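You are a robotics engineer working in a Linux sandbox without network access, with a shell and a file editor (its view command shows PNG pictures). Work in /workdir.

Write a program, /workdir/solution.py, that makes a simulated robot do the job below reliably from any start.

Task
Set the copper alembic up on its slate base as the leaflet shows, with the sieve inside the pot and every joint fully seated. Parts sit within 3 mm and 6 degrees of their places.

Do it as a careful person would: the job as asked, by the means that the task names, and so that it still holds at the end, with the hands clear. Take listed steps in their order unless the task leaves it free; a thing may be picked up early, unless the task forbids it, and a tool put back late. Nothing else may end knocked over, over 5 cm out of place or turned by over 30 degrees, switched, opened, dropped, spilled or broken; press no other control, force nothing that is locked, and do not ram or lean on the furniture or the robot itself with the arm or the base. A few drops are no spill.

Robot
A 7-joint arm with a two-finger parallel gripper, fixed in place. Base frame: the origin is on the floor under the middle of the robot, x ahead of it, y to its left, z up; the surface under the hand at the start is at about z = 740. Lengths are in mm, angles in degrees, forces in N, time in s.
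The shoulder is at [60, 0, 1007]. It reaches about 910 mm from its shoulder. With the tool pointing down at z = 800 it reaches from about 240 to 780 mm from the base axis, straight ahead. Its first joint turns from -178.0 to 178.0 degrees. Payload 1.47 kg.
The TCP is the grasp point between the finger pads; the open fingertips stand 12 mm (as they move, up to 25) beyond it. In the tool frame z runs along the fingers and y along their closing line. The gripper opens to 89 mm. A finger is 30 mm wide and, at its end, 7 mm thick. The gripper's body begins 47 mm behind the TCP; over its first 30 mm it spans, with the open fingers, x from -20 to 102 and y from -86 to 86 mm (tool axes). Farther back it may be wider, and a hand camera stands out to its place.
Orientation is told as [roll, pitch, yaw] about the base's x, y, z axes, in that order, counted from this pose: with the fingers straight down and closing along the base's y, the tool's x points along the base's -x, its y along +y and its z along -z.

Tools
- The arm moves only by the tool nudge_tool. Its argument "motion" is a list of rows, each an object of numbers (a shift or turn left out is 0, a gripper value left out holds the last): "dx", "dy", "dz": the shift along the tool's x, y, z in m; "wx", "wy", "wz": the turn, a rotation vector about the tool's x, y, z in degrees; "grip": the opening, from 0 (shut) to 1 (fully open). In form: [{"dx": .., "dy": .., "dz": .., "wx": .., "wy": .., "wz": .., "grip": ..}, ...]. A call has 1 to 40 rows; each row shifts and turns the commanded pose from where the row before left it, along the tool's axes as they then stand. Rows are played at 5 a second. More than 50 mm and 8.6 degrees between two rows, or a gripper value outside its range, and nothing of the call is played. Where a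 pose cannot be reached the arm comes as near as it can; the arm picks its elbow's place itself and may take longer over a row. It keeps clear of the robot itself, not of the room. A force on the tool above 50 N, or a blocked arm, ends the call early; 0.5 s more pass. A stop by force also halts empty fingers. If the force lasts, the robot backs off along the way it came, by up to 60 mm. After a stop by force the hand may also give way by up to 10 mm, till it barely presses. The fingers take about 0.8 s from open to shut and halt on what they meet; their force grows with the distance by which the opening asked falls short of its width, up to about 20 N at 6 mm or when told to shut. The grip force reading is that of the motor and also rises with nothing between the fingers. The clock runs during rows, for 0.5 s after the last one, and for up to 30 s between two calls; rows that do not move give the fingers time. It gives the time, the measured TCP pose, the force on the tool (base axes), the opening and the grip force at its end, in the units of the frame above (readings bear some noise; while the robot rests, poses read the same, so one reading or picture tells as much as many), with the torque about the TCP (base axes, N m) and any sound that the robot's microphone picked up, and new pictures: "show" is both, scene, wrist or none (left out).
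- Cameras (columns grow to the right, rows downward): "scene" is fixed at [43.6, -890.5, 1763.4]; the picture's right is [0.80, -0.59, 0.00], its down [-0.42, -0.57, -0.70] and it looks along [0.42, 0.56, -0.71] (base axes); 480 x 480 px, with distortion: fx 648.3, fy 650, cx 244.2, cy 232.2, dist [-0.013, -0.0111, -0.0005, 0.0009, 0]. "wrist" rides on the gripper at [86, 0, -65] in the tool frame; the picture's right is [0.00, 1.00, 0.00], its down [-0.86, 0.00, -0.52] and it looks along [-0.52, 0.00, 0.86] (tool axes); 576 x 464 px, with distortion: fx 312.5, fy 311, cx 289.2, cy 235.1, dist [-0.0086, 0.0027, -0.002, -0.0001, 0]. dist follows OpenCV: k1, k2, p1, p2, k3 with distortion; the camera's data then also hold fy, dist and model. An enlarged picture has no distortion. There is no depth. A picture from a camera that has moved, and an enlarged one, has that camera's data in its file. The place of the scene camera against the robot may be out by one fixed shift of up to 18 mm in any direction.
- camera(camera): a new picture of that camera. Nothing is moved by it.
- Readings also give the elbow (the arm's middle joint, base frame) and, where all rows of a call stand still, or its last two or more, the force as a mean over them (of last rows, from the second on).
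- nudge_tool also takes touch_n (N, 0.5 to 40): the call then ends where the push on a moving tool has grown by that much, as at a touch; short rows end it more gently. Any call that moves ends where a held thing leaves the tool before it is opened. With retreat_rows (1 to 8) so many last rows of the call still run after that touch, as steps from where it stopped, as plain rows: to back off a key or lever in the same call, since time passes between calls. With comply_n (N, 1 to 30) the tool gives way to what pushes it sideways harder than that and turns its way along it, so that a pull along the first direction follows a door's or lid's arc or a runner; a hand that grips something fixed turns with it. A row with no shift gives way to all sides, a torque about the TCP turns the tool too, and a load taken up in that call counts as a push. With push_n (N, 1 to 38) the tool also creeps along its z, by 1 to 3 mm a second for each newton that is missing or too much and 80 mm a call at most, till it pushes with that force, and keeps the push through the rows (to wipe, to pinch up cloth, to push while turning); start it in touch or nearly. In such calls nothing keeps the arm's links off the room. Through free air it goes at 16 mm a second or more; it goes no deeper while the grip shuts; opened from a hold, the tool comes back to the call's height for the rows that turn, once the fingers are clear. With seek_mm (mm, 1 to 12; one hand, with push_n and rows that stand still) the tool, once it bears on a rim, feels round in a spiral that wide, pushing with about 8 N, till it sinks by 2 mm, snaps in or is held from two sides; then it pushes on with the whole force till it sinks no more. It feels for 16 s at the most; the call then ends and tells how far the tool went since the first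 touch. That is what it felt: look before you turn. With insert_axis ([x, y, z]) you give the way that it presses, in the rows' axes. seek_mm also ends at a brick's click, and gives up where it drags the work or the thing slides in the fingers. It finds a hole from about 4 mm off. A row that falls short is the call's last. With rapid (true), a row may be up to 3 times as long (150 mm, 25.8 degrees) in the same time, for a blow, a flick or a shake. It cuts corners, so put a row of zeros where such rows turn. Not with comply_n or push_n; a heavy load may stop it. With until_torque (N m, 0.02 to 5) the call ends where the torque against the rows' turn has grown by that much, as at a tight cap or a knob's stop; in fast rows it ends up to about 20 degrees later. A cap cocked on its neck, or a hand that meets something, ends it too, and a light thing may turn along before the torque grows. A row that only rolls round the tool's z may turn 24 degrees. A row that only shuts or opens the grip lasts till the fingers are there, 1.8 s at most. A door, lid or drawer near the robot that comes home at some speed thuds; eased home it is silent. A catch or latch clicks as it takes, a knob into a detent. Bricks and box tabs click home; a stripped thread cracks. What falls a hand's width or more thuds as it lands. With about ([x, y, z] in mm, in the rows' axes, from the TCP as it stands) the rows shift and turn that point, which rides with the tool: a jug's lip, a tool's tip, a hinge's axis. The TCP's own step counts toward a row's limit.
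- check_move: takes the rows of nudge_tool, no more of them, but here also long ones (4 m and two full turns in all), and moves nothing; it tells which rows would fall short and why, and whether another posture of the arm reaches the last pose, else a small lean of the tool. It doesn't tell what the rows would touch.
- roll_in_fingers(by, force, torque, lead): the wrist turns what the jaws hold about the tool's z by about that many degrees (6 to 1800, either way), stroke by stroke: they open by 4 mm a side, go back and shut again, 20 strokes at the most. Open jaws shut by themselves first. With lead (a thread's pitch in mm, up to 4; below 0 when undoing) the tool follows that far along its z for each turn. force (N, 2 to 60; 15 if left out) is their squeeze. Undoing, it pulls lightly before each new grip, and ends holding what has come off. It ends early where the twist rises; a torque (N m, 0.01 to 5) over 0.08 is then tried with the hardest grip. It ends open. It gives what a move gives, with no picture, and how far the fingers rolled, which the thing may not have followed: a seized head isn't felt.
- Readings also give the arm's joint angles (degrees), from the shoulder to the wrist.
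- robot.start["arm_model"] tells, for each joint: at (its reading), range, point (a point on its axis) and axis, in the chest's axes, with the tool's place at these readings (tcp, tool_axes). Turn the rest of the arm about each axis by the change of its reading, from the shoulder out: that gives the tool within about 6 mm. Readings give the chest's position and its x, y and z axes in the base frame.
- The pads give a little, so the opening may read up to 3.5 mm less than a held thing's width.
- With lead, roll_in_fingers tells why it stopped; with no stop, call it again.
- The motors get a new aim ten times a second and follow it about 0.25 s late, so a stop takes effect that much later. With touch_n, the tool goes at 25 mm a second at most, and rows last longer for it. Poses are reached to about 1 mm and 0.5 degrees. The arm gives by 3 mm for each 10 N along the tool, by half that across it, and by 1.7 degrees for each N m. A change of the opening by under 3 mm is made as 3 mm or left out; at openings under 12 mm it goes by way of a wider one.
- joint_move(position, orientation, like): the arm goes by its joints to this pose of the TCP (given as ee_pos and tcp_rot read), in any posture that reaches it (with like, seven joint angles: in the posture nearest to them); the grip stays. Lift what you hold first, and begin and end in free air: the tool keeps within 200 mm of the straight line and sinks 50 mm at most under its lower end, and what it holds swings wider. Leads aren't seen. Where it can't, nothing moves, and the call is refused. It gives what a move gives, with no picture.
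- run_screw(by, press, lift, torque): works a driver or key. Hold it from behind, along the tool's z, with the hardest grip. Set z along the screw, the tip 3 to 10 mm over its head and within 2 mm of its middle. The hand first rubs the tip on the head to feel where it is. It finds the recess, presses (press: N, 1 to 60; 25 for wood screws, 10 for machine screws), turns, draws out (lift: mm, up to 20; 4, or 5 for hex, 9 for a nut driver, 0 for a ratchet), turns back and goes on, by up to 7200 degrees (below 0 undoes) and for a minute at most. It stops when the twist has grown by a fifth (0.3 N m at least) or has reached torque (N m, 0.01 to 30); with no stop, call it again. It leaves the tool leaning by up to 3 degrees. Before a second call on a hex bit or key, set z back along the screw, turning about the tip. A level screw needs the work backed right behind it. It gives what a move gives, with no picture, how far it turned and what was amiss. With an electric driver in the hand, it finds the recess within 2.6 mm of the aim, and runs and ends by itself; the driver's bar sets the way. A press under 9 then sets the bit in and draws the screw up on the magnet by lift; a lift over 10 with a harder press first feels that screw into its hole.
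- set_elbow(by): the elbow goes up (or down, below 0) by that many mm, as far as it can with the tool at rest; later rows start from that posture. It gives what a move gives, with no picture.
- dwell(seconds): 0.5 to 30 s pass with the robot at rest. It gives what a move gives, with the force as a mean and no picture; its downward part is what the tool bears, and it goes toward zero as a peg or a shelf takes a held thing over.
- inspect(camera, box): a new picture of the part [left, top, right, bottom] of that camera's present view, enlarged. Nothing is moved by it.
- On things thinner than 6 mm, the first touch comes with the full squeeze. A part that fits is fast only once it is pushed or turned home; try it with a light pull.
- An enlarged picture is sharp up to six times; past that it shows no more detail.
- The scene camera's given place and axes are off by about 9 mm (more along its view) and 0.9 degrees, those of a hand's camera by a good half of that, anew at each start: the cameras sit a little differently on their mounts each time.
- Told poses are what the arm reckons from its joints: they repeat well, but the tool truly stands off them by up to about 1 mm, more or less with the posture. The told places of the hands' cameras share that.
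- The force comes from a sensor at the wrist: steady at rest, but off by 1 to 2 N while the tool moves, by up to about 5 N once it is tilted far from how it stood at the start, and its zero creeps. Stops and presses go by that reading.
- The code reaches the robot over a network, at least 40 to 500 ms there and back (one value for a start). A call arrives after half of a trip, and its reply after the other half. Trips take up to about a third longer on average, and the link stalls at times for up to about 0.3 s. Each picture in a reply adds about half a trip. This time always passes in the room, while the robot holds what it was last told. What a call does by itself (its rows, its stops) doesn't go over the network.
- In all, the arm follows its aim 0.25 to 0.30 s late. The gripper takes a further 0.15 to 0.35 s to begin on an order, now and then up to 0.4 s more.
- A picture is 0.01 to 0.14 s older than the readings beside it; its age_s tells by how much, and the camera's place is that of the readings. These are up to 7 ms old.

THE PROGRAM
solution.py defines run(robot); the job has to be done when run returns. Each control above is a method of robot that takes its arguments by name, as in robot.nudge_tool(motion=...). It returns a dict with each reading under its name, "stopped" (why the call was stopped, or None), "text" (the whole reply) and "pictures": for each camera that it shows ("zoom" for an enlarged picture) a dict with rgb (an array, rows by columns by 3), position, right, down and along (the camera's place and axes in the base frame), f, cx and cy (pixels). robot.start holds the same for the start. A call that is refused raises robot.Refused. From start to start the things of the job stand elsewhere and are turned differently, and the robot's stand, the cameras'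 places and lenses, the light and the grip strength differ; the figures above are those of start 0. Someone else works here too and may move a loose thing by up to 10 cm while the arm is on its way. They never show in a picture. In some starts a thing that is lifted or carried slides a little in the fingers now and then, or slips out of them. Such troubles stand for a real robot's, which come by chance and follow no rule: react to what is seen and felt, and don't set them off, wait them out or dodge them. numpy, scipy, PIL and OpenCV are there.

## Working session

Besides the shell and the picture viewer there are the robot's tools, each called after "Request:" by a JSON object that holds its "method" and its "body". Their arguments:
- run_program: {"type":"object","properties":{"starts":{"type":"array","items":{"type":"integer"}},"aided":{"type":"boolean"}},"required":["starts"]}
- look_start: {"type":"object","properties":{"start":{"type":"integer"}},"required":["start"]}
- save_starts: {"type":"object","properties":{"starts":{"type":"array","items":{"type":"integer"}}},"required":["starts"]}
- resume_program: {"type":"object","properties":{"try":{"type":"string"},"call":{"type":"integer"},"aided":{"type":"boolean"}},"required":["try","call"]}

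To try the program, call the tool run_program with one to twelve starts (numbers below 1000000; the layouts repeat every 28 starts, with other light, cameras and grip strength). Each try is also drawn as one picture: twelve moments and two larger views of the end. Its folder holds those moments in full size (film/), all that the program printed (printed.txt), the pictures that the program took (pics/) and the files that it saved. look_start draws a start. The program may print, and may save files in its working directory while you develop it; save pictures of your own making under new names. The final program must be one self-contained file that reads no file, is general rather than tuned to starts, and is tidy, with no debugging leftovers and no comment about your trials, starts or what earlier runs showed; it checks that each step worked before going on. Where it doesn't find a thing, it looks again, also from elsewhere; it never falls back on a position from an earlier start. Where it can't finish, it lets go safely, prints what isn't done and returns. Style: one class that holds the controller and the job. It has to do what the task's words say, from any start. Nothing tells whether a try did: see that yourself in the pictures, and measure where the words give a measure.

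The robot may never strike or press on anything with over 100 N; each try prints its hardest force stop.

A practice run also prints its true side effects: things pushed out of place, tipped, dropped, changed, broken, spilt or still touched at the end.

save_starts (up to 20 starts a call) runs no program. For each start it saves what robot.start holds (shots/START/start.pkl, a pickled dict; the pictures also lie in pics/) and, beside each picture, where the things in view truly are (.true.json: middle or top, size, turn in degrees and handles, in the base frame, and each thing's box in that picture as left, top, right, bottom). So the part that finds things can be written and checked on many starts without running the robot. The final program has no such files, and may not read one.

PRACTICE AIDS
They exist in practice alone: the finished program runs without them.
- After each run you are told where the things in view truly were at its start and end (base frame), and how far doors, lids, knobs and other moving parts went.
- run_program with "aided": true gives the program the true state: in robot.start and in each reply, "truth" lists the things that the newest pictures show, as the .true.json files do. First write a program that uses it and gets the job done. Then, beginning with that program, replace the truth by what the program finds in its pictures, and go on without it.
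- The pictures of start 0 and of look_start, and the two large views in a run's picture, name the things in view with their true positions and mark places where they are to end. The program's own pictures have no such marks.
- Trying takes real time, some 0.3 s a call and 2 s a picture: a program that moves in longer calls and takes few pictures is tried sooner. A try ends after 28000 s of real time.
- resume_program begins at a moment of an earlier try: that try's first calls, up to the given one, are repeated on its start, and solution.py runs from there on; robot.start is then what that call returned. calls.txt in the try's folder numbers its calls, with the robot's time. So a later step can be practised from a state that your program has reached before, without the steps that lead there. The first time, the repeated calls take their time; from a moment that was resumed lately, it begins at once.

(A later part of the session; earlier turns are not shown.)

View /workdir/tmp/m.png

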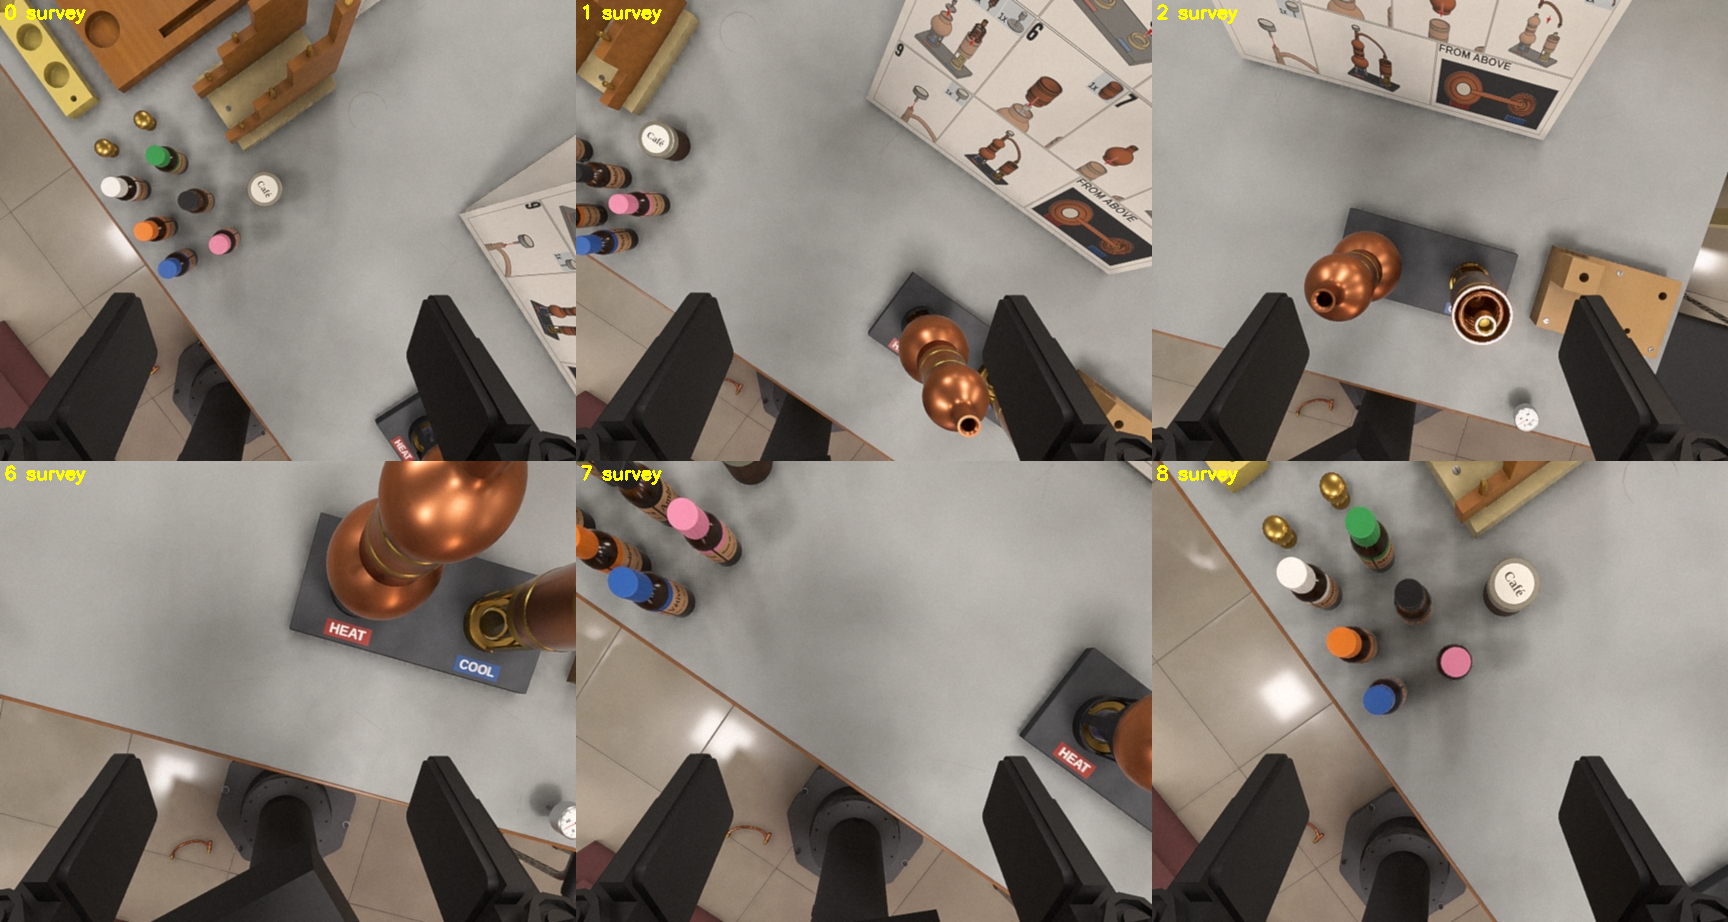

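```bash
cd /workdir && ls && wc -l core.py && cat mk.sh && cat dev_tail.py
```

```text
__pycache__
cal.py
cm.py
core.py
dev_tail.py
dg.py
dr.py
e1.py
e2.py
e3.py
e4.py
e5.py
e6.py
e7.py
e8.py
e9.py
ed.py
ex1.py
ex2.py
ex3.py
exlib.py
lay.py
mk.sh
mkstate.py
mont.py
offl.py
ov.py
pics
prof.py
rl.py
runs
sh.py
shots
side.py
solution.py
st.py
start0
t1.py
t10.py
t11.py
t12.py
t13.py
t14.py
t15.py
t16.py
t17.py
t18.py
t2.py
t20.py
t21.py
t22.py
t23.py
t24.py
t25.py
t26.py
t27.py
t28.py
t29.py
t3.py
t30.py
t31.py
t32.py
t33.py
t34.py
t35.py
t36.py
t37.py
t38.py
t39.py
t4.py
t40.py
t41.py
t42.py
t43.py
t44.py
t45.py
t46.py
t47.py
t48.py
t49.py
t5.py
t50.py
t51.py
t52.py
t53.py
t54.py
t55.py
t56.py
t57.py
t58.py
t59.py
t6.py
t60.py
t61.py
t62.py
t63.py
t64.py
t65.py
t66.py
t67.py
t68.py
t7.py
t8.py
t9.py
tmp
tomo.py
vis.py
1625 core.py
#!/bin/bash
# usage: mk.sh DROPMODE [statefile]
( cat core.py; echo; echo "CHEAT=${1:-0}; STATE='$( [ -n "$2" ] && cat $2 )'"; cat dev_tail.py ) > solution.py; python3 -m py_compile solution.py

# ======================= development wrapper
import pickle, traceback, time, re, base64, zlib
NAMES={'spirit burner':'burner','glass receiver':'receiver','black stove':'stove','brass stand':'stand','copper pot':'pot','plant sieve':'sieve','copper column':'column','onion dome':'dome','cooling bucket':'bucket','cooling coil':'coil','swan neck':'neck','dial thermometer':'thermometer','slate alembic base':'slate','alembic leaflet':'leaflet','coffee bean jar':'jar'}
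DBG=open('dbg.txt','w')
def say(*a): print(*a,file=DBG,flush=True)
def r1(v): return np.round(np.array(v,float),1).tolist()
class Spy:
    def __init__(s,robot): s.r=robot; s.start=robot.start; s.Refused=robot.Refused; s.truth={}; s.n=0; s.t=0; s.fresh={}; s.mine=None; s.eat(robot.start)
    def eat(s,r):
        s.t=r.get('time',s.t); s.q=r.get('joint angles',getattr(s,'q',None))
        if r.get('truth'):
            s.fresh={NAMES.get(t['name'],t['name']):t for t in r['truth']}
            for n,t in s.fresh.items():
                if n in MODELS and n in s.truth and n!=s.mine and norm(np.subtract(t['centre'],s.truth[n]['centre']))>3: say('   NOTE moved',n,'call',s.n,s.truth[n]['centre'],'->',t['centre'],'tilt',t.get('tilt'))
            s.truth.update(s.fresh)
    def __getattr__(s,k):
        def f(**kw):
            try: r=getattr(s.r,k)(**kw)
            except s.Refused as x: say('   NOTE refused',k,s.n,str(x)[:300],'now',r1(s.q),'like',r1(kw.get('like',0))); raise
            s.n+=1; s.eat(r)
            if k=='joint_move': say('   joint_move',s.n,'like',r1(kw['like']),'got',r['joint angles'])
            if k=='nudge_tool' and re.search('short|near as|reach|could not',r['text']): say('   short',s.n,r['text'][:260].replace('\n',' / '),r['joint angles'])
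            if r.get('stopped') and 'as much as was asked' not in r['stopped']: say('   STOP',s.n,k,r['stopped'],'F',r.get('force'),'w',r.get('grip_width'))
            if 'sound' in r.get('text','').lower() : say('   SOUND',s.n,[l for l in r['text'].split('\n') if 'sound' in l.lower()])
            return r
        return f
class Dev(AlembicBuilder):
    def __init__(s,robot):
        s.log=[]; s.stack=[]; spy=Spy(robot)
        if STATE:
            S=pickle.loads(zlib.decompress(base64.b64decode(STATE)))
            S=min(S,key=lambda S:abs(S['time']-robot.start['time'])); spy.start=S['start']; spy.n=S['call']
        super().__init__(spy)
        if STATE:
            s.note(robot.start); s.aim=s.tool
            for k in ('skew','places','done','table','table_colour','clutter'): setattr(s,k,S[k])
            s.surveys=1; s.prepare=lambda: True
    def tr(s,n,pose):
        t=s.robot.fresh.get(n)
        if not t or n not in PARTS: return ''
        return f"err {r1(mapped(pose,(0,0,PARTS[n].height/2))-t['centre'])} tilt {lean(pose):.1f}/{t['tilt']}"
    def snap(s,*a,**k):
        v=super().snap(*a,**k); v.index=len(s.log)
        s.log.append(dict(tool=s.tool,opening=s.opening,held=s.held,in_hand=s.in_hand,places=dict(s.places),skew=s.skew,stack=list(s.stack),truth=s.robot.fresh,call=s.robot.n,done=list(s.done),told=v.told,focal=v.focal,centre=v.centre))
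        return v
    def fit(s,name,pose,views,*a,**k):
        p,u=super().fit(name,pose,views,*a,**k)
        if s.stack and s.stack[-1][0] in ('sharpen','is_at') or s.stack and s.stack[-1][0]=='review' and u<0.25:
            m=MODELS[name].middle
            d=mapped(p,m)-mapped(pose,m)
            say('  '*len(s.stack),'fit',name,[v.index for v in views],f'u{u:.2f} d',r1(d@s.tool[:3,:3] if s.held==name else d),r1(turn_of(p@inv(pose))),s.tr(name,p))
        return p,u
    def examine(s,name,pose,views):
        p,u=super().examine(name,pose,views); m=MODELS[name].middle
        if s.stack[-1][0]=='is_home': say('  '*len(s.stack),'home',name,[v.index for v in views],f'u{u:.2f} d',r1(mapped(p,m)-mapped(pose,m)),s.tr(name,p))
        return p,u
def search(s,names,*a,**k):
    before=set(s.places); AlembicBuilder.search(s,names,*a,**k)
    for n in s.places:
        if n in before: continue
        t=s.robot.truth.get(n); p=s.places[n]
        e=norm((mapped(p,(0,0,MODELS[n].height/2))-t['centre'])[:2]) if t and (n in PARTS or n=='jar') else 0
        say('  '*len(s.stack),'found',n,f'e{e:.0f} lean{lean(p):.0f}/{t and t.get("tilt")} at {r1(middle_of(n,p))}','NOTE wrong' if e>5 else '')
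Dev.search=search
def traced(name):
    base=getattr(AlembicBuilder,name)
    def f(s,*a,**k):
        tag=a[0] if a and isinstance(a[0],str) else ''
        quiet=name in QUIET
        if not quiet: say('  '*len(s.stack)+f'> {name} {tag} call {s.robot.n} t {s.robot.t:.0f}')
        s.stack.append((name,tag)); old=s.in_hand
        if name=='lift': s.robot.mine=tag
        if name in('take','recover'): s.robot.mine=s.held
        try: r=base(s,*a,**k)
        finally: s.stack.pop()
        if name=='plan': x=r and f'w{r.tag.width} lean{180-lean(r.poses[1]):.0f} set{180-lean(r.tag.tool):.0f} r{r.room:.0f} c{r.cost:.0f} q{np.round(r.angles[1]).tolist()}'
        elif name=='slide':
            if 'touch_n' in k and not r: say('  '*len(s.stack)+f'  touch: {r} off goal {r1((s.tool-a[0])[:3,3])} F {r1(s.force)} call {s.robot.n}')
            return r
        elif name=='lower':
            say('  '*len(s.stack)+f'  gap {r:.1f} drift {r1((s.tool-a[0])[:2,3])} call {s.robot.n}'); return r
        elif name=='review':
            if r: say('  '*len(s.stack)+f'  NOTE review gone {r} view {len(s.log)-1}')
            return r
        elif name=='settle_doubt':
            b=a[0]; say('  '*len(s.stack)+f'  doubt {b.name} -> m{b.merit:.2f} c{b.colour:.2f} lean{lean(b.pose):.0f} '+s.tr(b.name,b.pose)); return r
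        elif name=='lift':
            t=s.log[-1]['truth'].get(tag); s.t0=t and mapped(inv(s.log[-1]['tool']),t['centre'])
            say('  '*len(s.stack)+f'  grip bias {r1((s.seen_in_hand-s.in_hand)[:3,3])} {r1(turn_of(s.seen_in_hand@inv(s.in_hand)))} w{s.opening} {r}'); return r
        elif name=='follow_slide':
            t=s.robot.fresh.get(s.held); c=(0,0,PARTS[s.held].height/2)
            say('  '*len(s.stack)+f'  slid {r1(mapped(s.in_hand,c)-mapped(old,c))} {r1(turn_of(s.in_hand@inv(old)))} view {len(s.log)-1} true {r1(mapped(inv(s.tool),t["centre"])-s.t0) if t and s.t0 is not None else [0]} '+s.tr(s.held,s.tool@s.in_hand)); return r
        elif name=='recover': return r
        else: x=r if isinstance(r,(bool,np.bool_,list,type(None),str)) else ''
        if name=='plan' and s.stack[-1:] and s.stack[-1][0] not in('install','set_aside'): return r
        if not quiet or not r or name=='plan': say('  '*len(s.stack)+f'< {name} {tag} {x} w{s.opening}')
        if name=='calibrate': say('   skew',r1(s.skew[:3,3]),np.round(turn_of(s.skew),2),'slate',r1(s.places['slate'][:3,3]),bearing(s.places['slate'][:3,0]).round(2))
        return r
    setattr(Dev,name,f)
QUIET=('is_home','insert','sight_bearers','sharpen','lift','is_at','review','look_closely','lower','let_go','follow_slide','travel','plan','slide','swing','difficulty')
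for n in ('find_slate','calibrate','survey','look_again','hemmed_in','take','put','set_aside','install','recover','set_down','make_room','check_towers','settle_doubt')+QUIET:
    if hasattr(AlembicBuilder,n): traced(n)
DROPS={1:{'neck':0,'thermometer':0,'sieve':50},2:{'burner':50,'receiver':50,'dome':45,'neck':0},3:{'neck':0,'thermometer':0,'coil':0},4:{n:0 for n in PARTS},5:{n:0 for n in PARTS}}.get(CHEAT,{})
plain_lift=Dev.lift
def lift(d,name,grip,rise):
    ok=plain_lift(d,name,grip,rise)
    if ok and name in DROPS and lean(d.tool)>150:
        tip=DROPS.pop(name); rng=np.random.default_rng(int(abs(d.tool[0,3])*100))
        if CHEAT==4 and rng.random()>(0.6 if name=='neck' else 0.33): return ok
        if CHEAT==5 and rng.random()>{'neck':0.7,'thermometer':0.8,'coil':0.3}.get(name,0.2): return ok
        side=rng.uniform(0,50); to=unit((d.places['slate'][:3,3]-d.tool[:3,3])*(1,1,0))
        if name=='neck': side=rng.uniform(25,70); to=unit(0.5*to+rng.normal(0,0.6,3)*(1,1,0))
        goal=frame(to*side*(not tip)+UP*rng.uniform(10,90 if CHEAT==4 else 50))@d.aim
        if tip:
            opts=[(0,goal@tilt(s*tip)) for s in (1,-1)]
            d.go_to_best(opts)
        else: d.slide(goal)
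        if d.held:
            d.robot.nudge_tool(motion=[{'grip':min((d.held_width+8)/FULL_OPENING,1)}]); d.grip(0)
            d.held=None; d.last_seen[name]=d.tool[:3,3]; say('DROP',name,'side',round(side),'z',round(d.tool[2,3]),'view',len(d.log))
        return False
    return ok
Dev.lift=lift
def run(robot):
    d=Dev(robot); t=time.process_time()
    try:
        d.build()
    except Exception: say(traceback.format_exc()); print('CRASH',traceback.format_exc()[-300:])
    say('end calls',d.robot.n,'t',d.robot.t,'cpu',time.process_time()-t)
    pickle.dump(dict(log=d.log,start=dict(d.robot.start),table_colour=d.table_colour,clutter=d.clutter,skew=d.skew,places=d.places),open('log.pkl','wb'))
```

```bash
cd /workdir && sed -n 1,420p core.py
```

```text
"""Sets the copper alembic up on its slate base, in the order of the leaflet.

Every part is found by laying its known outline over pictures of the hand camera, whose mount is
first measured on the slate. Lengths are in mm, angles in degrees, poses are 4 x 4 matrices.
"""
import collections
import functools
import itertools
from types import SimpleNamespace as Record

import cv2
import numpy as np
from numpy.linalg import inv, norm
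from scipy import ndimage
from scipy.spatial import cKDTree
from scipy.spatial.transform import Rotation

UP = np.array([0.0, 0.0, 1.0])
TOOL_DOWN = np.diag([-1.0, 1.0, -1.0, 1.0])
FULL_OPENING = 88.9
TABLE_HEIGHT = 740.0
GAPE, NARROW_GAPE = 14.0, 8.0  # how much wider than a part the fingers open
LIFT = 45.0  # how far a part is lifted straight up
HOVER = 18.0  # how far over its bearer a part is held before it is lowered by touch
PLAY = 0.9  # how far a part may sit off the middle of its bearer
TIGHT = 12.0  # with less room than this round the hand, a part is first moved elsewhere
SEEN = 0.3  # with this share of its edges in an enlarged picture, a thing is there
CELL = 3.0  # the grid on which things are searched for
TRIES = 10  # how often a part is tried
PITCHES = (0, 12, -12, 24, -24, 36, -36, 48, -48, 60, -60, 75, -75, 90, -90, 102, -102, 115, -115)


# ---------------------------------------------------------------- geometry

def frame(place=(0, 0, 0), turn=(0, 0, 0)):
    """The pose with this origin and rotation vector."""
    pose = np.eye(4)
    pose[:3, :3] = Rotation.from_rotvec(np.array(turn, float), degrees=True).as_matrix()
    pose[:3, 3] = place
    return pose


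def spin(angle):
    return frame(turn=(0, 0, angle))


def tilt(pitch, roll=0):
    return frame(turn=(roll, pitch, 0))


def raised(pose, height):
    return frame(UP * height) @ pose


def mapped(pose, points):
    return np.asarray(points, float) @ pose[:3, :3].T + pose[:3, 3]


def turn_of(pose):
    return Rotation.from_matrix(pose[..., :3, :3]).as_rotvec(degrees=True)


def bearing(vector):
    return np.degrees(np.arctan2(vector[..., 1], vector[..., 0]))


def lean(pose):
    return np.degrees(np.arccos(np.clip(pose[2, 2], -1, 1)))


def unit(vectors):
    return vectors / np.maximum(norm(vectors, axis=-1, keepdims=True), 1e-9)


def circle(radius, height, count=10, x=0.0):
    angle = np.arange(count) * 2 * np.pi / count
    return np.c_[x + radius * np.cos(angle), radius * np.sin(angle), np.full(count, height)]


def lattice(box, step):
    """Points that fill the box (x0, x1, y0, y1, z0, z1) at about this spacing."""
    axes = [np.linspace(a, b, int(np.ceil((b - a) / step)) + 1) for a, b in zip(box[::2], box[1::2])]
    return np.stack(np.meshgrid(*axes), -1).reshape(-1, 3)


def box_distance(points, box):
    beyond = np.maximum(np.array(box[::2]) - points, points - np.array(box[1::2]))
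    return norm(np.maximum(beyond, 0), axis=-1) + np.minimum(beyond.max(-1), 0)


# ---------------------------------------------------------------- shapes

def lathe(section, x=0.0):
    """A round body from its closed (radius, height) section: up the outside, down the inside."""
    corner = np.array(section, float)
    side = np.roll(corner, -1, 0) - corner
    normal = unit(np.c_[side[:, 1], -side[:, 0]])
    walls = [np.r_[a + d * (k + 0.5) / n, m]
             for a, d, m in zip(corner, side, normal) if abs(m[0]) > 0.3 and a[0] > 0
             for n in [round(norm(d) / 2)] for k in range(n)]
    solid = np.zeros((520, 200), np.uint8)
    cv2.fillPoly(solid, [np.round((corner + [0, 5]) * 64).astype(np.int32)], 1, shift=4)
    return Record(origin=np.array([x, 0, 0]), corner=corner, normal=normal,
                  walls=np.reshape(walls, (-1, 4)), solid=cv2.erode(solid, np.ones((5, 5), np.uint8)))


def rectangle(x0, x1, y0, y1, z):
    corners = [(x0, y0, z), (x1, y0, z), (x1, y1, z), (x0, y1, z)]
    return list(zip(corners, corners[1:] + corners[:1]))


def shape(lathes=(), tube=None, lines=(), boxes=(), colours=(), **facts):
    """A thing's model: round bodies, a bent tube, straight edges, the tops of blocks and coloured spots."""
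    skin = [lattice(box, 8) for box in boxes]
    for body in lathes:
        rings = np.r_[body.corner, body.walls[::3, :2]]
        skin += [circle(r, z, max(3, int(r)), body.origin[0]) for r, z in rings]
    if tube:
        skin += [tube[0][::2] + tube[1] * offset for offset in np.r_[np.eye(3), -np.eye(3)]]
    skin = np.vstack(skin)
    skin = skin[np.unique(np.round(skin / 5), axis=0, return_index=True)[1]]
    bounds = np.c_[skin.min(0), skin.max(0)].ravel()
    return Record(lathes=lathes, tube=tube, lines=np.array(lines, float), boxes=boxes, colours=colours, skin=skin,
                  bounds=bounds, middle=(bounds[::2] + bounds[1::2]) / 2, height=bounds[5], **facts)


def lathe_outline(body, eye):
    """Points and tangents of the creases and silhouettes that face the eye."""
    points, tangents = [], []
    for (r, z), after, before in zip(body.corner, body.normal, np.roll(body.normal, 1, 0)):
        if r > 0:
            ring = circle(r, z, int(np.clip(4 * r, 24, 96)))
            out = ring[:, :2] / r
            reach = out @ eye[:2] - r
            front = [n[0] * reach + n[1] * (eye[2] - z) > 0 for n in (before, after)]
            keep = (front[0] != front[1]) | (front[0] & (before @ after < 0.8))
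            points.append(ring[keep])
            tangents.append(np.c_[-out[:, 1], out[:, 0], 0 * reach][keep])
    r, z, nr, nz = body.walls.T
    cosine = (nr * r + nz * (z - eye[2])) / (nr * max(norm(eye[:2]), 1e-6))
    keep = np.abs(cosine) < 0.95
    for side in (1, -1):
        angle = np.arctan2(eye[1], eye[0]) + side * np.arccos(cosine[keep])
        out = np.c_[np.cos(angle), np.sin(angle)]
        points.append(np.c_[r[keep, None] * out, z[keep]])
        tangents.append(np.c_[-nz[keep, None] * out, nr[keep]])
    return np.vstack(points), np.vstack(tangents)


def hidden(model, points, eye):
    """Which of the points the model hides from the eye."""
    ray = unit(eye - points)
    found = np.zeros(len(points), bool)
    for body in model.lathes:
        path = (points - body.origin)[:, None] + ray[:, None] * np.arange(0.5, 120, 0.9)[:, None]
        column = np.minimum(np.hypot(path[..., 0], path[..., 1]) * 4 + 0.5, 199).astype(int)
        row = np.clip((path[..., 2] + 5) * 4 + 0.5, 0, 519).astype(int)
        found |= body.solid[row, column].any(1)
    if model.tube:
        offset = model.tube[0] - points[:, None]
        ahead = np.einsum("ijk,ik->ij", offset, ray)
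        found |= ((ahead > -1) & ((offset ** 2).sum(2) - ahead ** 2 < (0.85 * model.tube[1]) ** 2)).any(1)
    for x0, x1, y0, y1, _, top in model.boxes:
        crossings = (np.array([(x0, y0, 0), (x1, y1, top - 1)])[:, None] - points) / (ray + 1e-12)
        found |= np.maximum(crossings.min(0).max(1), 0) < crossings.max(0).min(1)
    return found


def outline(model, eye):
    """Points and tangents of all the edges of a model that the eye sees, in the model's frame."""
    pieces = []
    for body in model.lathes:
        points, tangents = lathe_outline(body, eye - body.origin)
        pieces.append((points + body.origin, tangents))
    if model.tube:
        line, radius = model.tube
        along = unit(np.gradient(line, axis=0))
        across = unit(np.cross(along, eye - line))
        pieces += [(line + side * radius * across, along) for side in (1, -1)]
    for a, b in model.lines:
        share = np.linspace(0.05, 0.95, int(norm(b - a) / 4))[:, None]
        pieces.append((a + share * (b - a), unit(b - a) + 0 * share))
    points, tangents = (np.vstack(column) for column in zip(*pieces))
    keep = ~hidden(model, points, eye)
    return points[keep], tangents[keep]


def coil_line():
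    turns = np.arange(0.2, 4.5, 0.022)
    angle = 2 * np.pi * turns + np.radians(160)
    return np.c_[20.2 * np.cos(angle), 20.2 * np.sin(angle), 38 + 10.5 * turns]


def neck_line():
    share = np.linspace(0.08, 1, 100)[:, None]
    weights = np.array([1, 3, 3, 1]) * share ** np.arange(4) * (1 - share) ** np.arange(4)[::-1]
    return weights @ [(-65, 0, 58.6), (-39.1, 0, 106), (65, 0, 55.9), (65, 0, 16)]


def ring(inner, outer, x):
    return lathe([(inner, 14), (outer, 14), (outer, 20), (inner, 20)], x)


HEAT, COOL = -65.0, 65.0
LEAFLET_SLOPE = frame(turn=(61.5, 0, 0))

# The slate's frame: x from the HEAT ring to the COOL ring, y away from the labels, z = 0 on the table.
FIXTURES = {
    "slate": shape(
        [ring(17.7, 25.8, HEAT), ring(15.7, 23.8, COOL)], lines=rectangle(-120, 120, -55, 55, 13.8),
        boxes=[(-120, 120, -55, 55, 14, 14)],
        colours=[("red", lattice((-80, -50, -48, -40, 14, 14), 15)),
                 ("blue", lattice((50, 80, -48, -40, 14, 14), 15)),
                 ("brass", np.r_[circle(22, 22, 6, HEAT), circle(20, 22, 6, COOL)])]),
    "rest": shape(
        [lathe([(2.8, 24), (4, 24), (4, 30), (2.8, 30)], -40), lathe([(4.2, 24), (6, 24), (6, 30), (4.2, 30)], 35)],
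        lines=rectangle(-85, 85, -25, 85, 30), boxes=[(-85, 85, -25, 85, 30, 30), (-85, -45, 40, 80, 30, 72)],
        colours=[("wood", lattice((-80, 80, -20, 80, 30, 30), 27)), ("copper", neck_line()[::12] + (0, 60, 21))]),
    "jar": shape(
        [lathe([(0, 0), (21, 0), (21, 30), (22.5, 30), (22.5, 40), (0, 40)])],
        colours=[("pale", circle(15, 40)), ("other", circle(17, 9)), ("edge", circle(22, 40, 16))]),
    "leaflet": shape(
        lines=mapped(LEAFLET_SLOPE, rectangle(-210, 210, 4, 300, 0) + rectangle(57, 195, 20, 84, 0)),
        boxes=[(-210, 210, y, y, 1.85 * y, 1.85 * y) for y in range(0, 144, 4)],
        colours=[("dark", mapped(LEAFLET_SLOPE, lattice((63, 189, 79, 79, 0, 0), 21))),
                 ("dark", mapped(LEAFLET_SLOPE, lattice((112, 140, 27, 41, 0, 0), 14))),
                 ("copper", mapped(LEAFLET_SLOPE, np.r_[circle(17, 0, 8, 88), circle(9, 0, 4, 163)] + (0, 52, 0))),
                 ("copper", mapped(LEAFLET_SLOPE, [(-42, 50, 0), (-42, 72, 0), (-9, 53, 0)]))]),
}

# grips: how far down the fingers reach and the part's width there, the first being the one to fit it by;
# on: what bears it; seat: its origin in the slate's frame once it is home; depth: how far it is lowered into
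# or over what is there already; joint: how much too high it stands if it rests on the rim of its bearer;
# tipped: leans from which it sinks toward upright when let go; fallen: its coloured spots when it lies.
PARTS = {
    "burner": shape(
        [lathe([(0, 0), (16, 0), (17, 1), (17, 19.5), (14, 23.5), (8, 25), (8, 30.6), (3, 32), (3, 34),
                (1.7, 34), (1.7, 37), (0, 37)])],
        colours=[("blue", circle(12, 15)), ("brass", circle(5, 31.5, 6)), ("edge", circle(16, 20))],
        fallen=[("blue", np.r_[circle(9, 8), circle(9, 16)]), ("edge", np.r_[circle(17, 1), circle(17, 19)])],
        grips=[(10.5, 34)], on=["slate"], seat=(HEAT, 0, 14), depth=8, joint=6, tipped=[30]),
    "receiver": shape(
        [lathe([(0, 0), (14, 0), (15, 1), (15, 24), (10.4, 31.5), (10.4, 38), (11, 38.5), (11, 40), (9.1, 40),
                (9.1, 31.5), (13.5, 23.5), (13.5, 2), (0, 2)])],
        colours=[("amber", circle(8, 12)), ("edge", circle(10, 39))],
        grips=[(11, 30)], on=["slate"], seat=(COOL, 0, 14), depth=8, joint=6, tipped=[24]),
    "stove": shape(
        [lathe([(26.5, 0), (29.5, 0), (29.5, 10), (26.5, 10)]),
         lathe([(22.2, 44), (29.5, 44), (29.5, 52), (23.9, 52), (22.2, 50.3)])],
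        colours=[("dark", circle(25.5, 51, 16)), ("edge", np.r_[circle(29.5, 51, 16), circle(21, 51)])],
        grips=[(32, 59)], on=["slate"], seat=(HEAT, 0, 14), depth=37, joint=6),
    "stand": shape(
        [lathe([(24.5, 0), (27.5, 0), (27.5, 10), (24.5, 10)]),
         lathe([(20.2, 58), (27.5, 58), (27.5, 66), (21.9, 66), (20.2, 64.3)])],
        colours=[("brass", circle(24, 65, 16)), ("edge", np.r_[circle(27.5, 65, 16), circle(20, 65)])],
        grips=[(46, 55)], on=["slate"], seat=(COOL, 0, 14), depth=40, joint=6),
    "pot": shape(
        [lathe([(0, 0), (21.5, 0), (21.5, 6), (27, 7), (33.3, 11.5), (38.8, 18.5), (41, 26), (40.7, 31), (39.4, 36.5),
                (36.4, 42), (31.3, 47.7), (24.2, 52.5), (24.2, 68), (22.7, 68), (21.2, 66.5), (21.2, 50), (0, 50)])],
        colours=[("copper", np.r_[circle(36, 38), circle(28, 49)]), ("edge", np.r_[circle(40.5, 29), circle(23, 68)])],
        grips=[(54, 48.5)], on=["stove"], seat=(HEAT, 0, 59.3), depth=6, joint=6),
    "bucket": shape(
        [lathe([(4.2, 0), (19, 0), (19, 6), (29.3, 6), (29.4, 72), (27, 72), (27, 9), (7.3, 9),
                (4.2, 6)])],
        colours=[("copper", np.r_[circle(25, 68), circle(22, 30)]), ("edge", circle(28.5, 72, 16))],
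        grips=[(44, 59)], on=["stand"], seat=(COOL, 0, 73.3), depth=6, joint=6),
    "sieve": shape(
        [lathe([(0, 0), (20.5, 0), (20.5, 2), (2.5, 2), (2.5, 20), (7, 20), (7, 31), (6, 32), (0, 32)])],
        colours=[("dotted", circle(14, 2)), ("edge", np.r_[circle(20, 2), circle(7, 32, 6)])],
        fallen=[("pale", circle(12, 0)), ("edge", circle(20, 1, 16)), ("edge", circle(7, 26, 4))],
        grips=[(21, 14)], on=["pot"], seat=(HEAT, 0, 112), depth=18, joint=10, tipped=[42]),
    "coil": shape(
        [lathe([(0, 0), (2.5, 0), (3.9, 2), (3.9, 26), (11, 26), (11, 29.5), (0, 29.5)]),
         lathe([(0, 95), (5, 95), (9, 98), (9, 112), (7.4, 112), (5.8, 110.4), (5.8, 101), (0, 101)])],
        tube=(coil_line(), 2.8),
        colours=[("copper", lattice((-12, 12, -12, 12, 45, 80), 24)),
                 ("brass", lattice((-3, 3, -3, 3, 101, 109), 8)), ("brass", lattice((0, 0, 0, 0, 6, 28), 7))],
        grips=[(98, 18), (47, 46), (-6, 7.8)], on=["bucket"], seat=(COOL, 0, 57), depth=89, joint=20),
    "column": shape(
        [lathe([(18, 0), (20.5, 0), (20.5, 10), (24.2, 10), (24.2, 46), (22.7, 46), (21.2, 44.5),
                (21.2, 12), (18, 12)])],
        colours=[("copper", circle(21, 40, 16)), ("edge", circle(23.5, 46, 16))],
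        grips=[(20, 48.5)], on=["pot"], seat=(HEAT, 0, 117.3), depth=25, joint=10),
    "dome": shape(
        [lathe([(0, 0), (20.5, 0), (20.5, 10), (24, 10), (27.3, 14), (29.3, 19), (29.6, 23), (28.3, 27.8), (24.8, 32.7),
                (18.7, 37.2), (12.2, 41.2), (9.1, 45), (9.1, 58), (7.2, 58), (5.7, 56.3), (5.7, 30), (0, 30)])],
        colours=[("copper", np.r_[circle(25, 29), circle(15, 39)]), ("edge", np.r_[circle(29, 23), circle(7, 58, 6)])],
        grips=[(45.5, 18.2)], on=["column"], seat=(HEAT, 0, 153.3), depth=10, joint=10, tipped=[21]),
    "neck": shape(
        [lathe([(0, 42), (5, 42), (5, 52), (8.5, 52), (8.5, 58), (7, 58), (7, 85), (4.7, 85), (3.2, 83.5),
                (3.2, 60), (0, 60)], HEAT),
         lathe([(0, 0), (5, 0), (5, 10), (8.5, 10), (8.5, 16), (0, 16)], COOL)],
        tube=(neck_line(), 5.0),
        colours=[("copper", neck_line()[::8]), ("copper", lattice((HEAT, HEAT, 0, 0, 64, 82), 9)),
                 ("brass", np.array([(HEAT, 0, 46), (HEAT, 0, 55), (COOL, 0, 4), (COOL, 0, 13)]))],
        grips=[(60, 10)], on=["dome", "coil"], seat=(0, 0, 158.6), depth=9, joint=10),
    "thermometer": shape(
        [lathe([(0, 0), (1.5, 0), (2.5, 2), (2.5, 19), (6, 19), (6, 23), (16, 23), (17, 24), (17, 33), (16, 34),
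                (15, 34), (14.9, 34.06), (14.8, 34), (0, 34)])],
        colours=[("white", circle(11, 34)), ("edge", circle(15.5, 34)), ("pale", circle(13, 9))],
        fallen=[("pale", circle(11, 28)), ("edge", np.r_[circle(17, 23), circle(17, 34)]),
                ("edge", lattice((0, 0, 0, 0, 2, 20), 4)), ("smooth", circle(13, 5))],
        grips=[(23.5, 34), (-13, 5)], on=["neck"], seat=(HEAT, 0, 225.3), depth=19, joint=10, tipped=[103]),
}
STEPS = [("burner", "receiver"), ("stove", "stand"), ("pot", "bucket"), ("sieve", "coil"), ("column",), ("dome",),
         ("neck",), ("thermometer",)]
MODELS = {**FIXTURES, **PARTS}
IN_REST = {"neck": frame((0, 60, 20.4)), "thermometer": frame((-40, 0, 13)), "coil": frame((35, 0, 4))}
LARGE = ("slate", "rest", "leaflet")
ANGULAR = (*LARGE, "neck")
WORK_AREA = (-570, 420, -240, 360)


def set_on_table(name, turn):
    """The pose of a part that is turned so and touches the table at the origin."""
    pose = turn @ frame(-PARTS[name].middle)
    return raised(pose, -skin_of(name, pose)[:, 2].min())


def attitudes(name):
    """The ways in which a thing can stand or lie on the table, as poses over the origin."""
    model = MODELS[name]
    if name in FIXTURES:
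        return [frame(-model.middle * (1, 1, 0))]
    if name == "coil":
        return [set_on_table(name, tilt(90))]
    section = np.vstack([body.corner for body in model.lathes])
    hull = cv2.approxPolyDP(cv2.convexHull(np.float32(np.r_[section, section * (-1, 1)])), 0.6, True)[:, 0]
    slants = [0] + [round(bearing(side)) for side in np.roll(hull, -1, 0) - hull
                    if bearing(side) > 50 and norm(side) > (8 if name == "thermometer" else 15)]
    return [set_on_table(name, tilt(slant)) for slant in slants]


def headings(name, pose):
    """The turns about the vertical that make a thing look different."""
    if name not in ANGULAR and abs(pose[2, 2]) > 0.99:
        return [0]
    return range(0, 360, 10 if name in PARTS else 3)


def middle_of(name, pose):
    return mapped(pose, MODELS[name].middle)


def skin_of(name, pose):
    return mapped(pose, MODELS[name].skin)


def likelihood(name, pose):
    """A part is more likely to stand than to lie."""
    return 1.0 if lean(pose) < 20 or name == "coil" else 0.85


def alike(name, first, second):
    """Whether two poses of a thing are near enough for a fit to lead from one to the other."""
    change, middle = inv(first) @ second, MODELS[name].middle
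    turn = norm(turn_of(change)) if name in ANGULAR else lean(change)
    return turn < 35 and norm(mapped(change, middle) - middle) < 15


def fingertip(opening):
    """How far the fingertips stand beyond the TCP: they swing on links."""
    return np.sqrt(55 ** 2 - (opening / 2 - 9) ** 2) - 30


def hold(height, width, yaw, pitch):
    """A grip, with the tool's pose in the part's frame. A positive pitch leans the camera upward."""
    side = 1 if pitch >= 0 else -1
    corner = frame((side * np.interp(abs(pitch), (0, 45, 90), (15, 0, -9)), 0, height), (0, pitch, 0))
    return Record(tool=spin(yaw) @ corner @ TOOL_DOWN @ frame((15 * side, 0, -fingertip(width))), width=width)


def foot_hold(part, yaw, pitch):
    """A grip on the foot of a part that stands on its head."""
    foot = part.skin[part.skin[:, 2] < part.height / 2]
    grip = hold(part.height / 2, 2 * norm(foot[:, :2], axis=1).max(), yaw, pitch)
    grip.tool = frame(UP * part.height, (0, 180, 0)) @ grip.tool
    return grip


def neck_holds(pose, slant, points, directions, width):
    """Grips round the neck at these points that slant along it by so much and keep off the rest of it."""
    skin, holds = PARTS["neck"].skin, []
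    for point, along in zip(points, directions):
        others = skin[norm(skin - point, axis=1) > 9 + width / 2]
        for way, roll in itertools.product((along, -along), range(-60, 61, 15)):
            axis = frame(point, (0, np.degrees(np.arctan2(way[0], way[2])), 0))
            yaw = bearing((pose @ axis)[2, :3]) + roll + 180 * (slant < 0)
            grip = hold(abs(slant) / 3 - 15, width, yaw, np.copysign(90 + abs(slant), slant))
            grip.tool = axis @ grip.tool
            local = mapped(inv(grip.tool), others)
            if min(box_distance(local, box).min() for box in hand_boxes(width + GAPE)) > 2.5:
                holds.append(grip)
    return holds


def drawn_off(tool, seat):
    """Where the open hand goes from a part: up if that stands and no finger is under it, else back."""
    return raised(tool, 60) if lean(seat) < 20 and abs(tool[2, 1]) < 0.15 else tool @ frame((0, 0, -90))


def mouth(bearer, name):
    """Where a part goes into its bearer, in the bearer's frame."""
    if bearer == "rest":
        return IN_REST[name][:3, 3] * (1, 1, 0) + 30 * UP
    return np.array([PARTS[name].seat[0] * (bearer in ("slate", "neck")), 0, MODELS[bearer].height])


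def bearers(name):
    """Everything that a part stands on once it is home."""
    return [below for first in getattr(MODELS[name], "on", ()) for below in (first, *bearers(first))]


def hand_boxes(opening):
    """The hand in the tool frame: the two fingers first, then knuckles, body and camera."""
    opening = min(opening, FULL_OPENING)
    tip, half = fingertip(opening), opening / 2
    links = [(half, half + 8, tip - 14, tip), (half, half + 15, tip - 42, tip - 14),
             (half - 2, half + 28, tip - 62, tip - 42), (half - 2, max(half + 42, 62), -82, tip - 60)]
    fingers = [(-15, 15, *sorted((side * a, side * b)), c, d) for a, b, c, d in links for side in (1, -1)]
```

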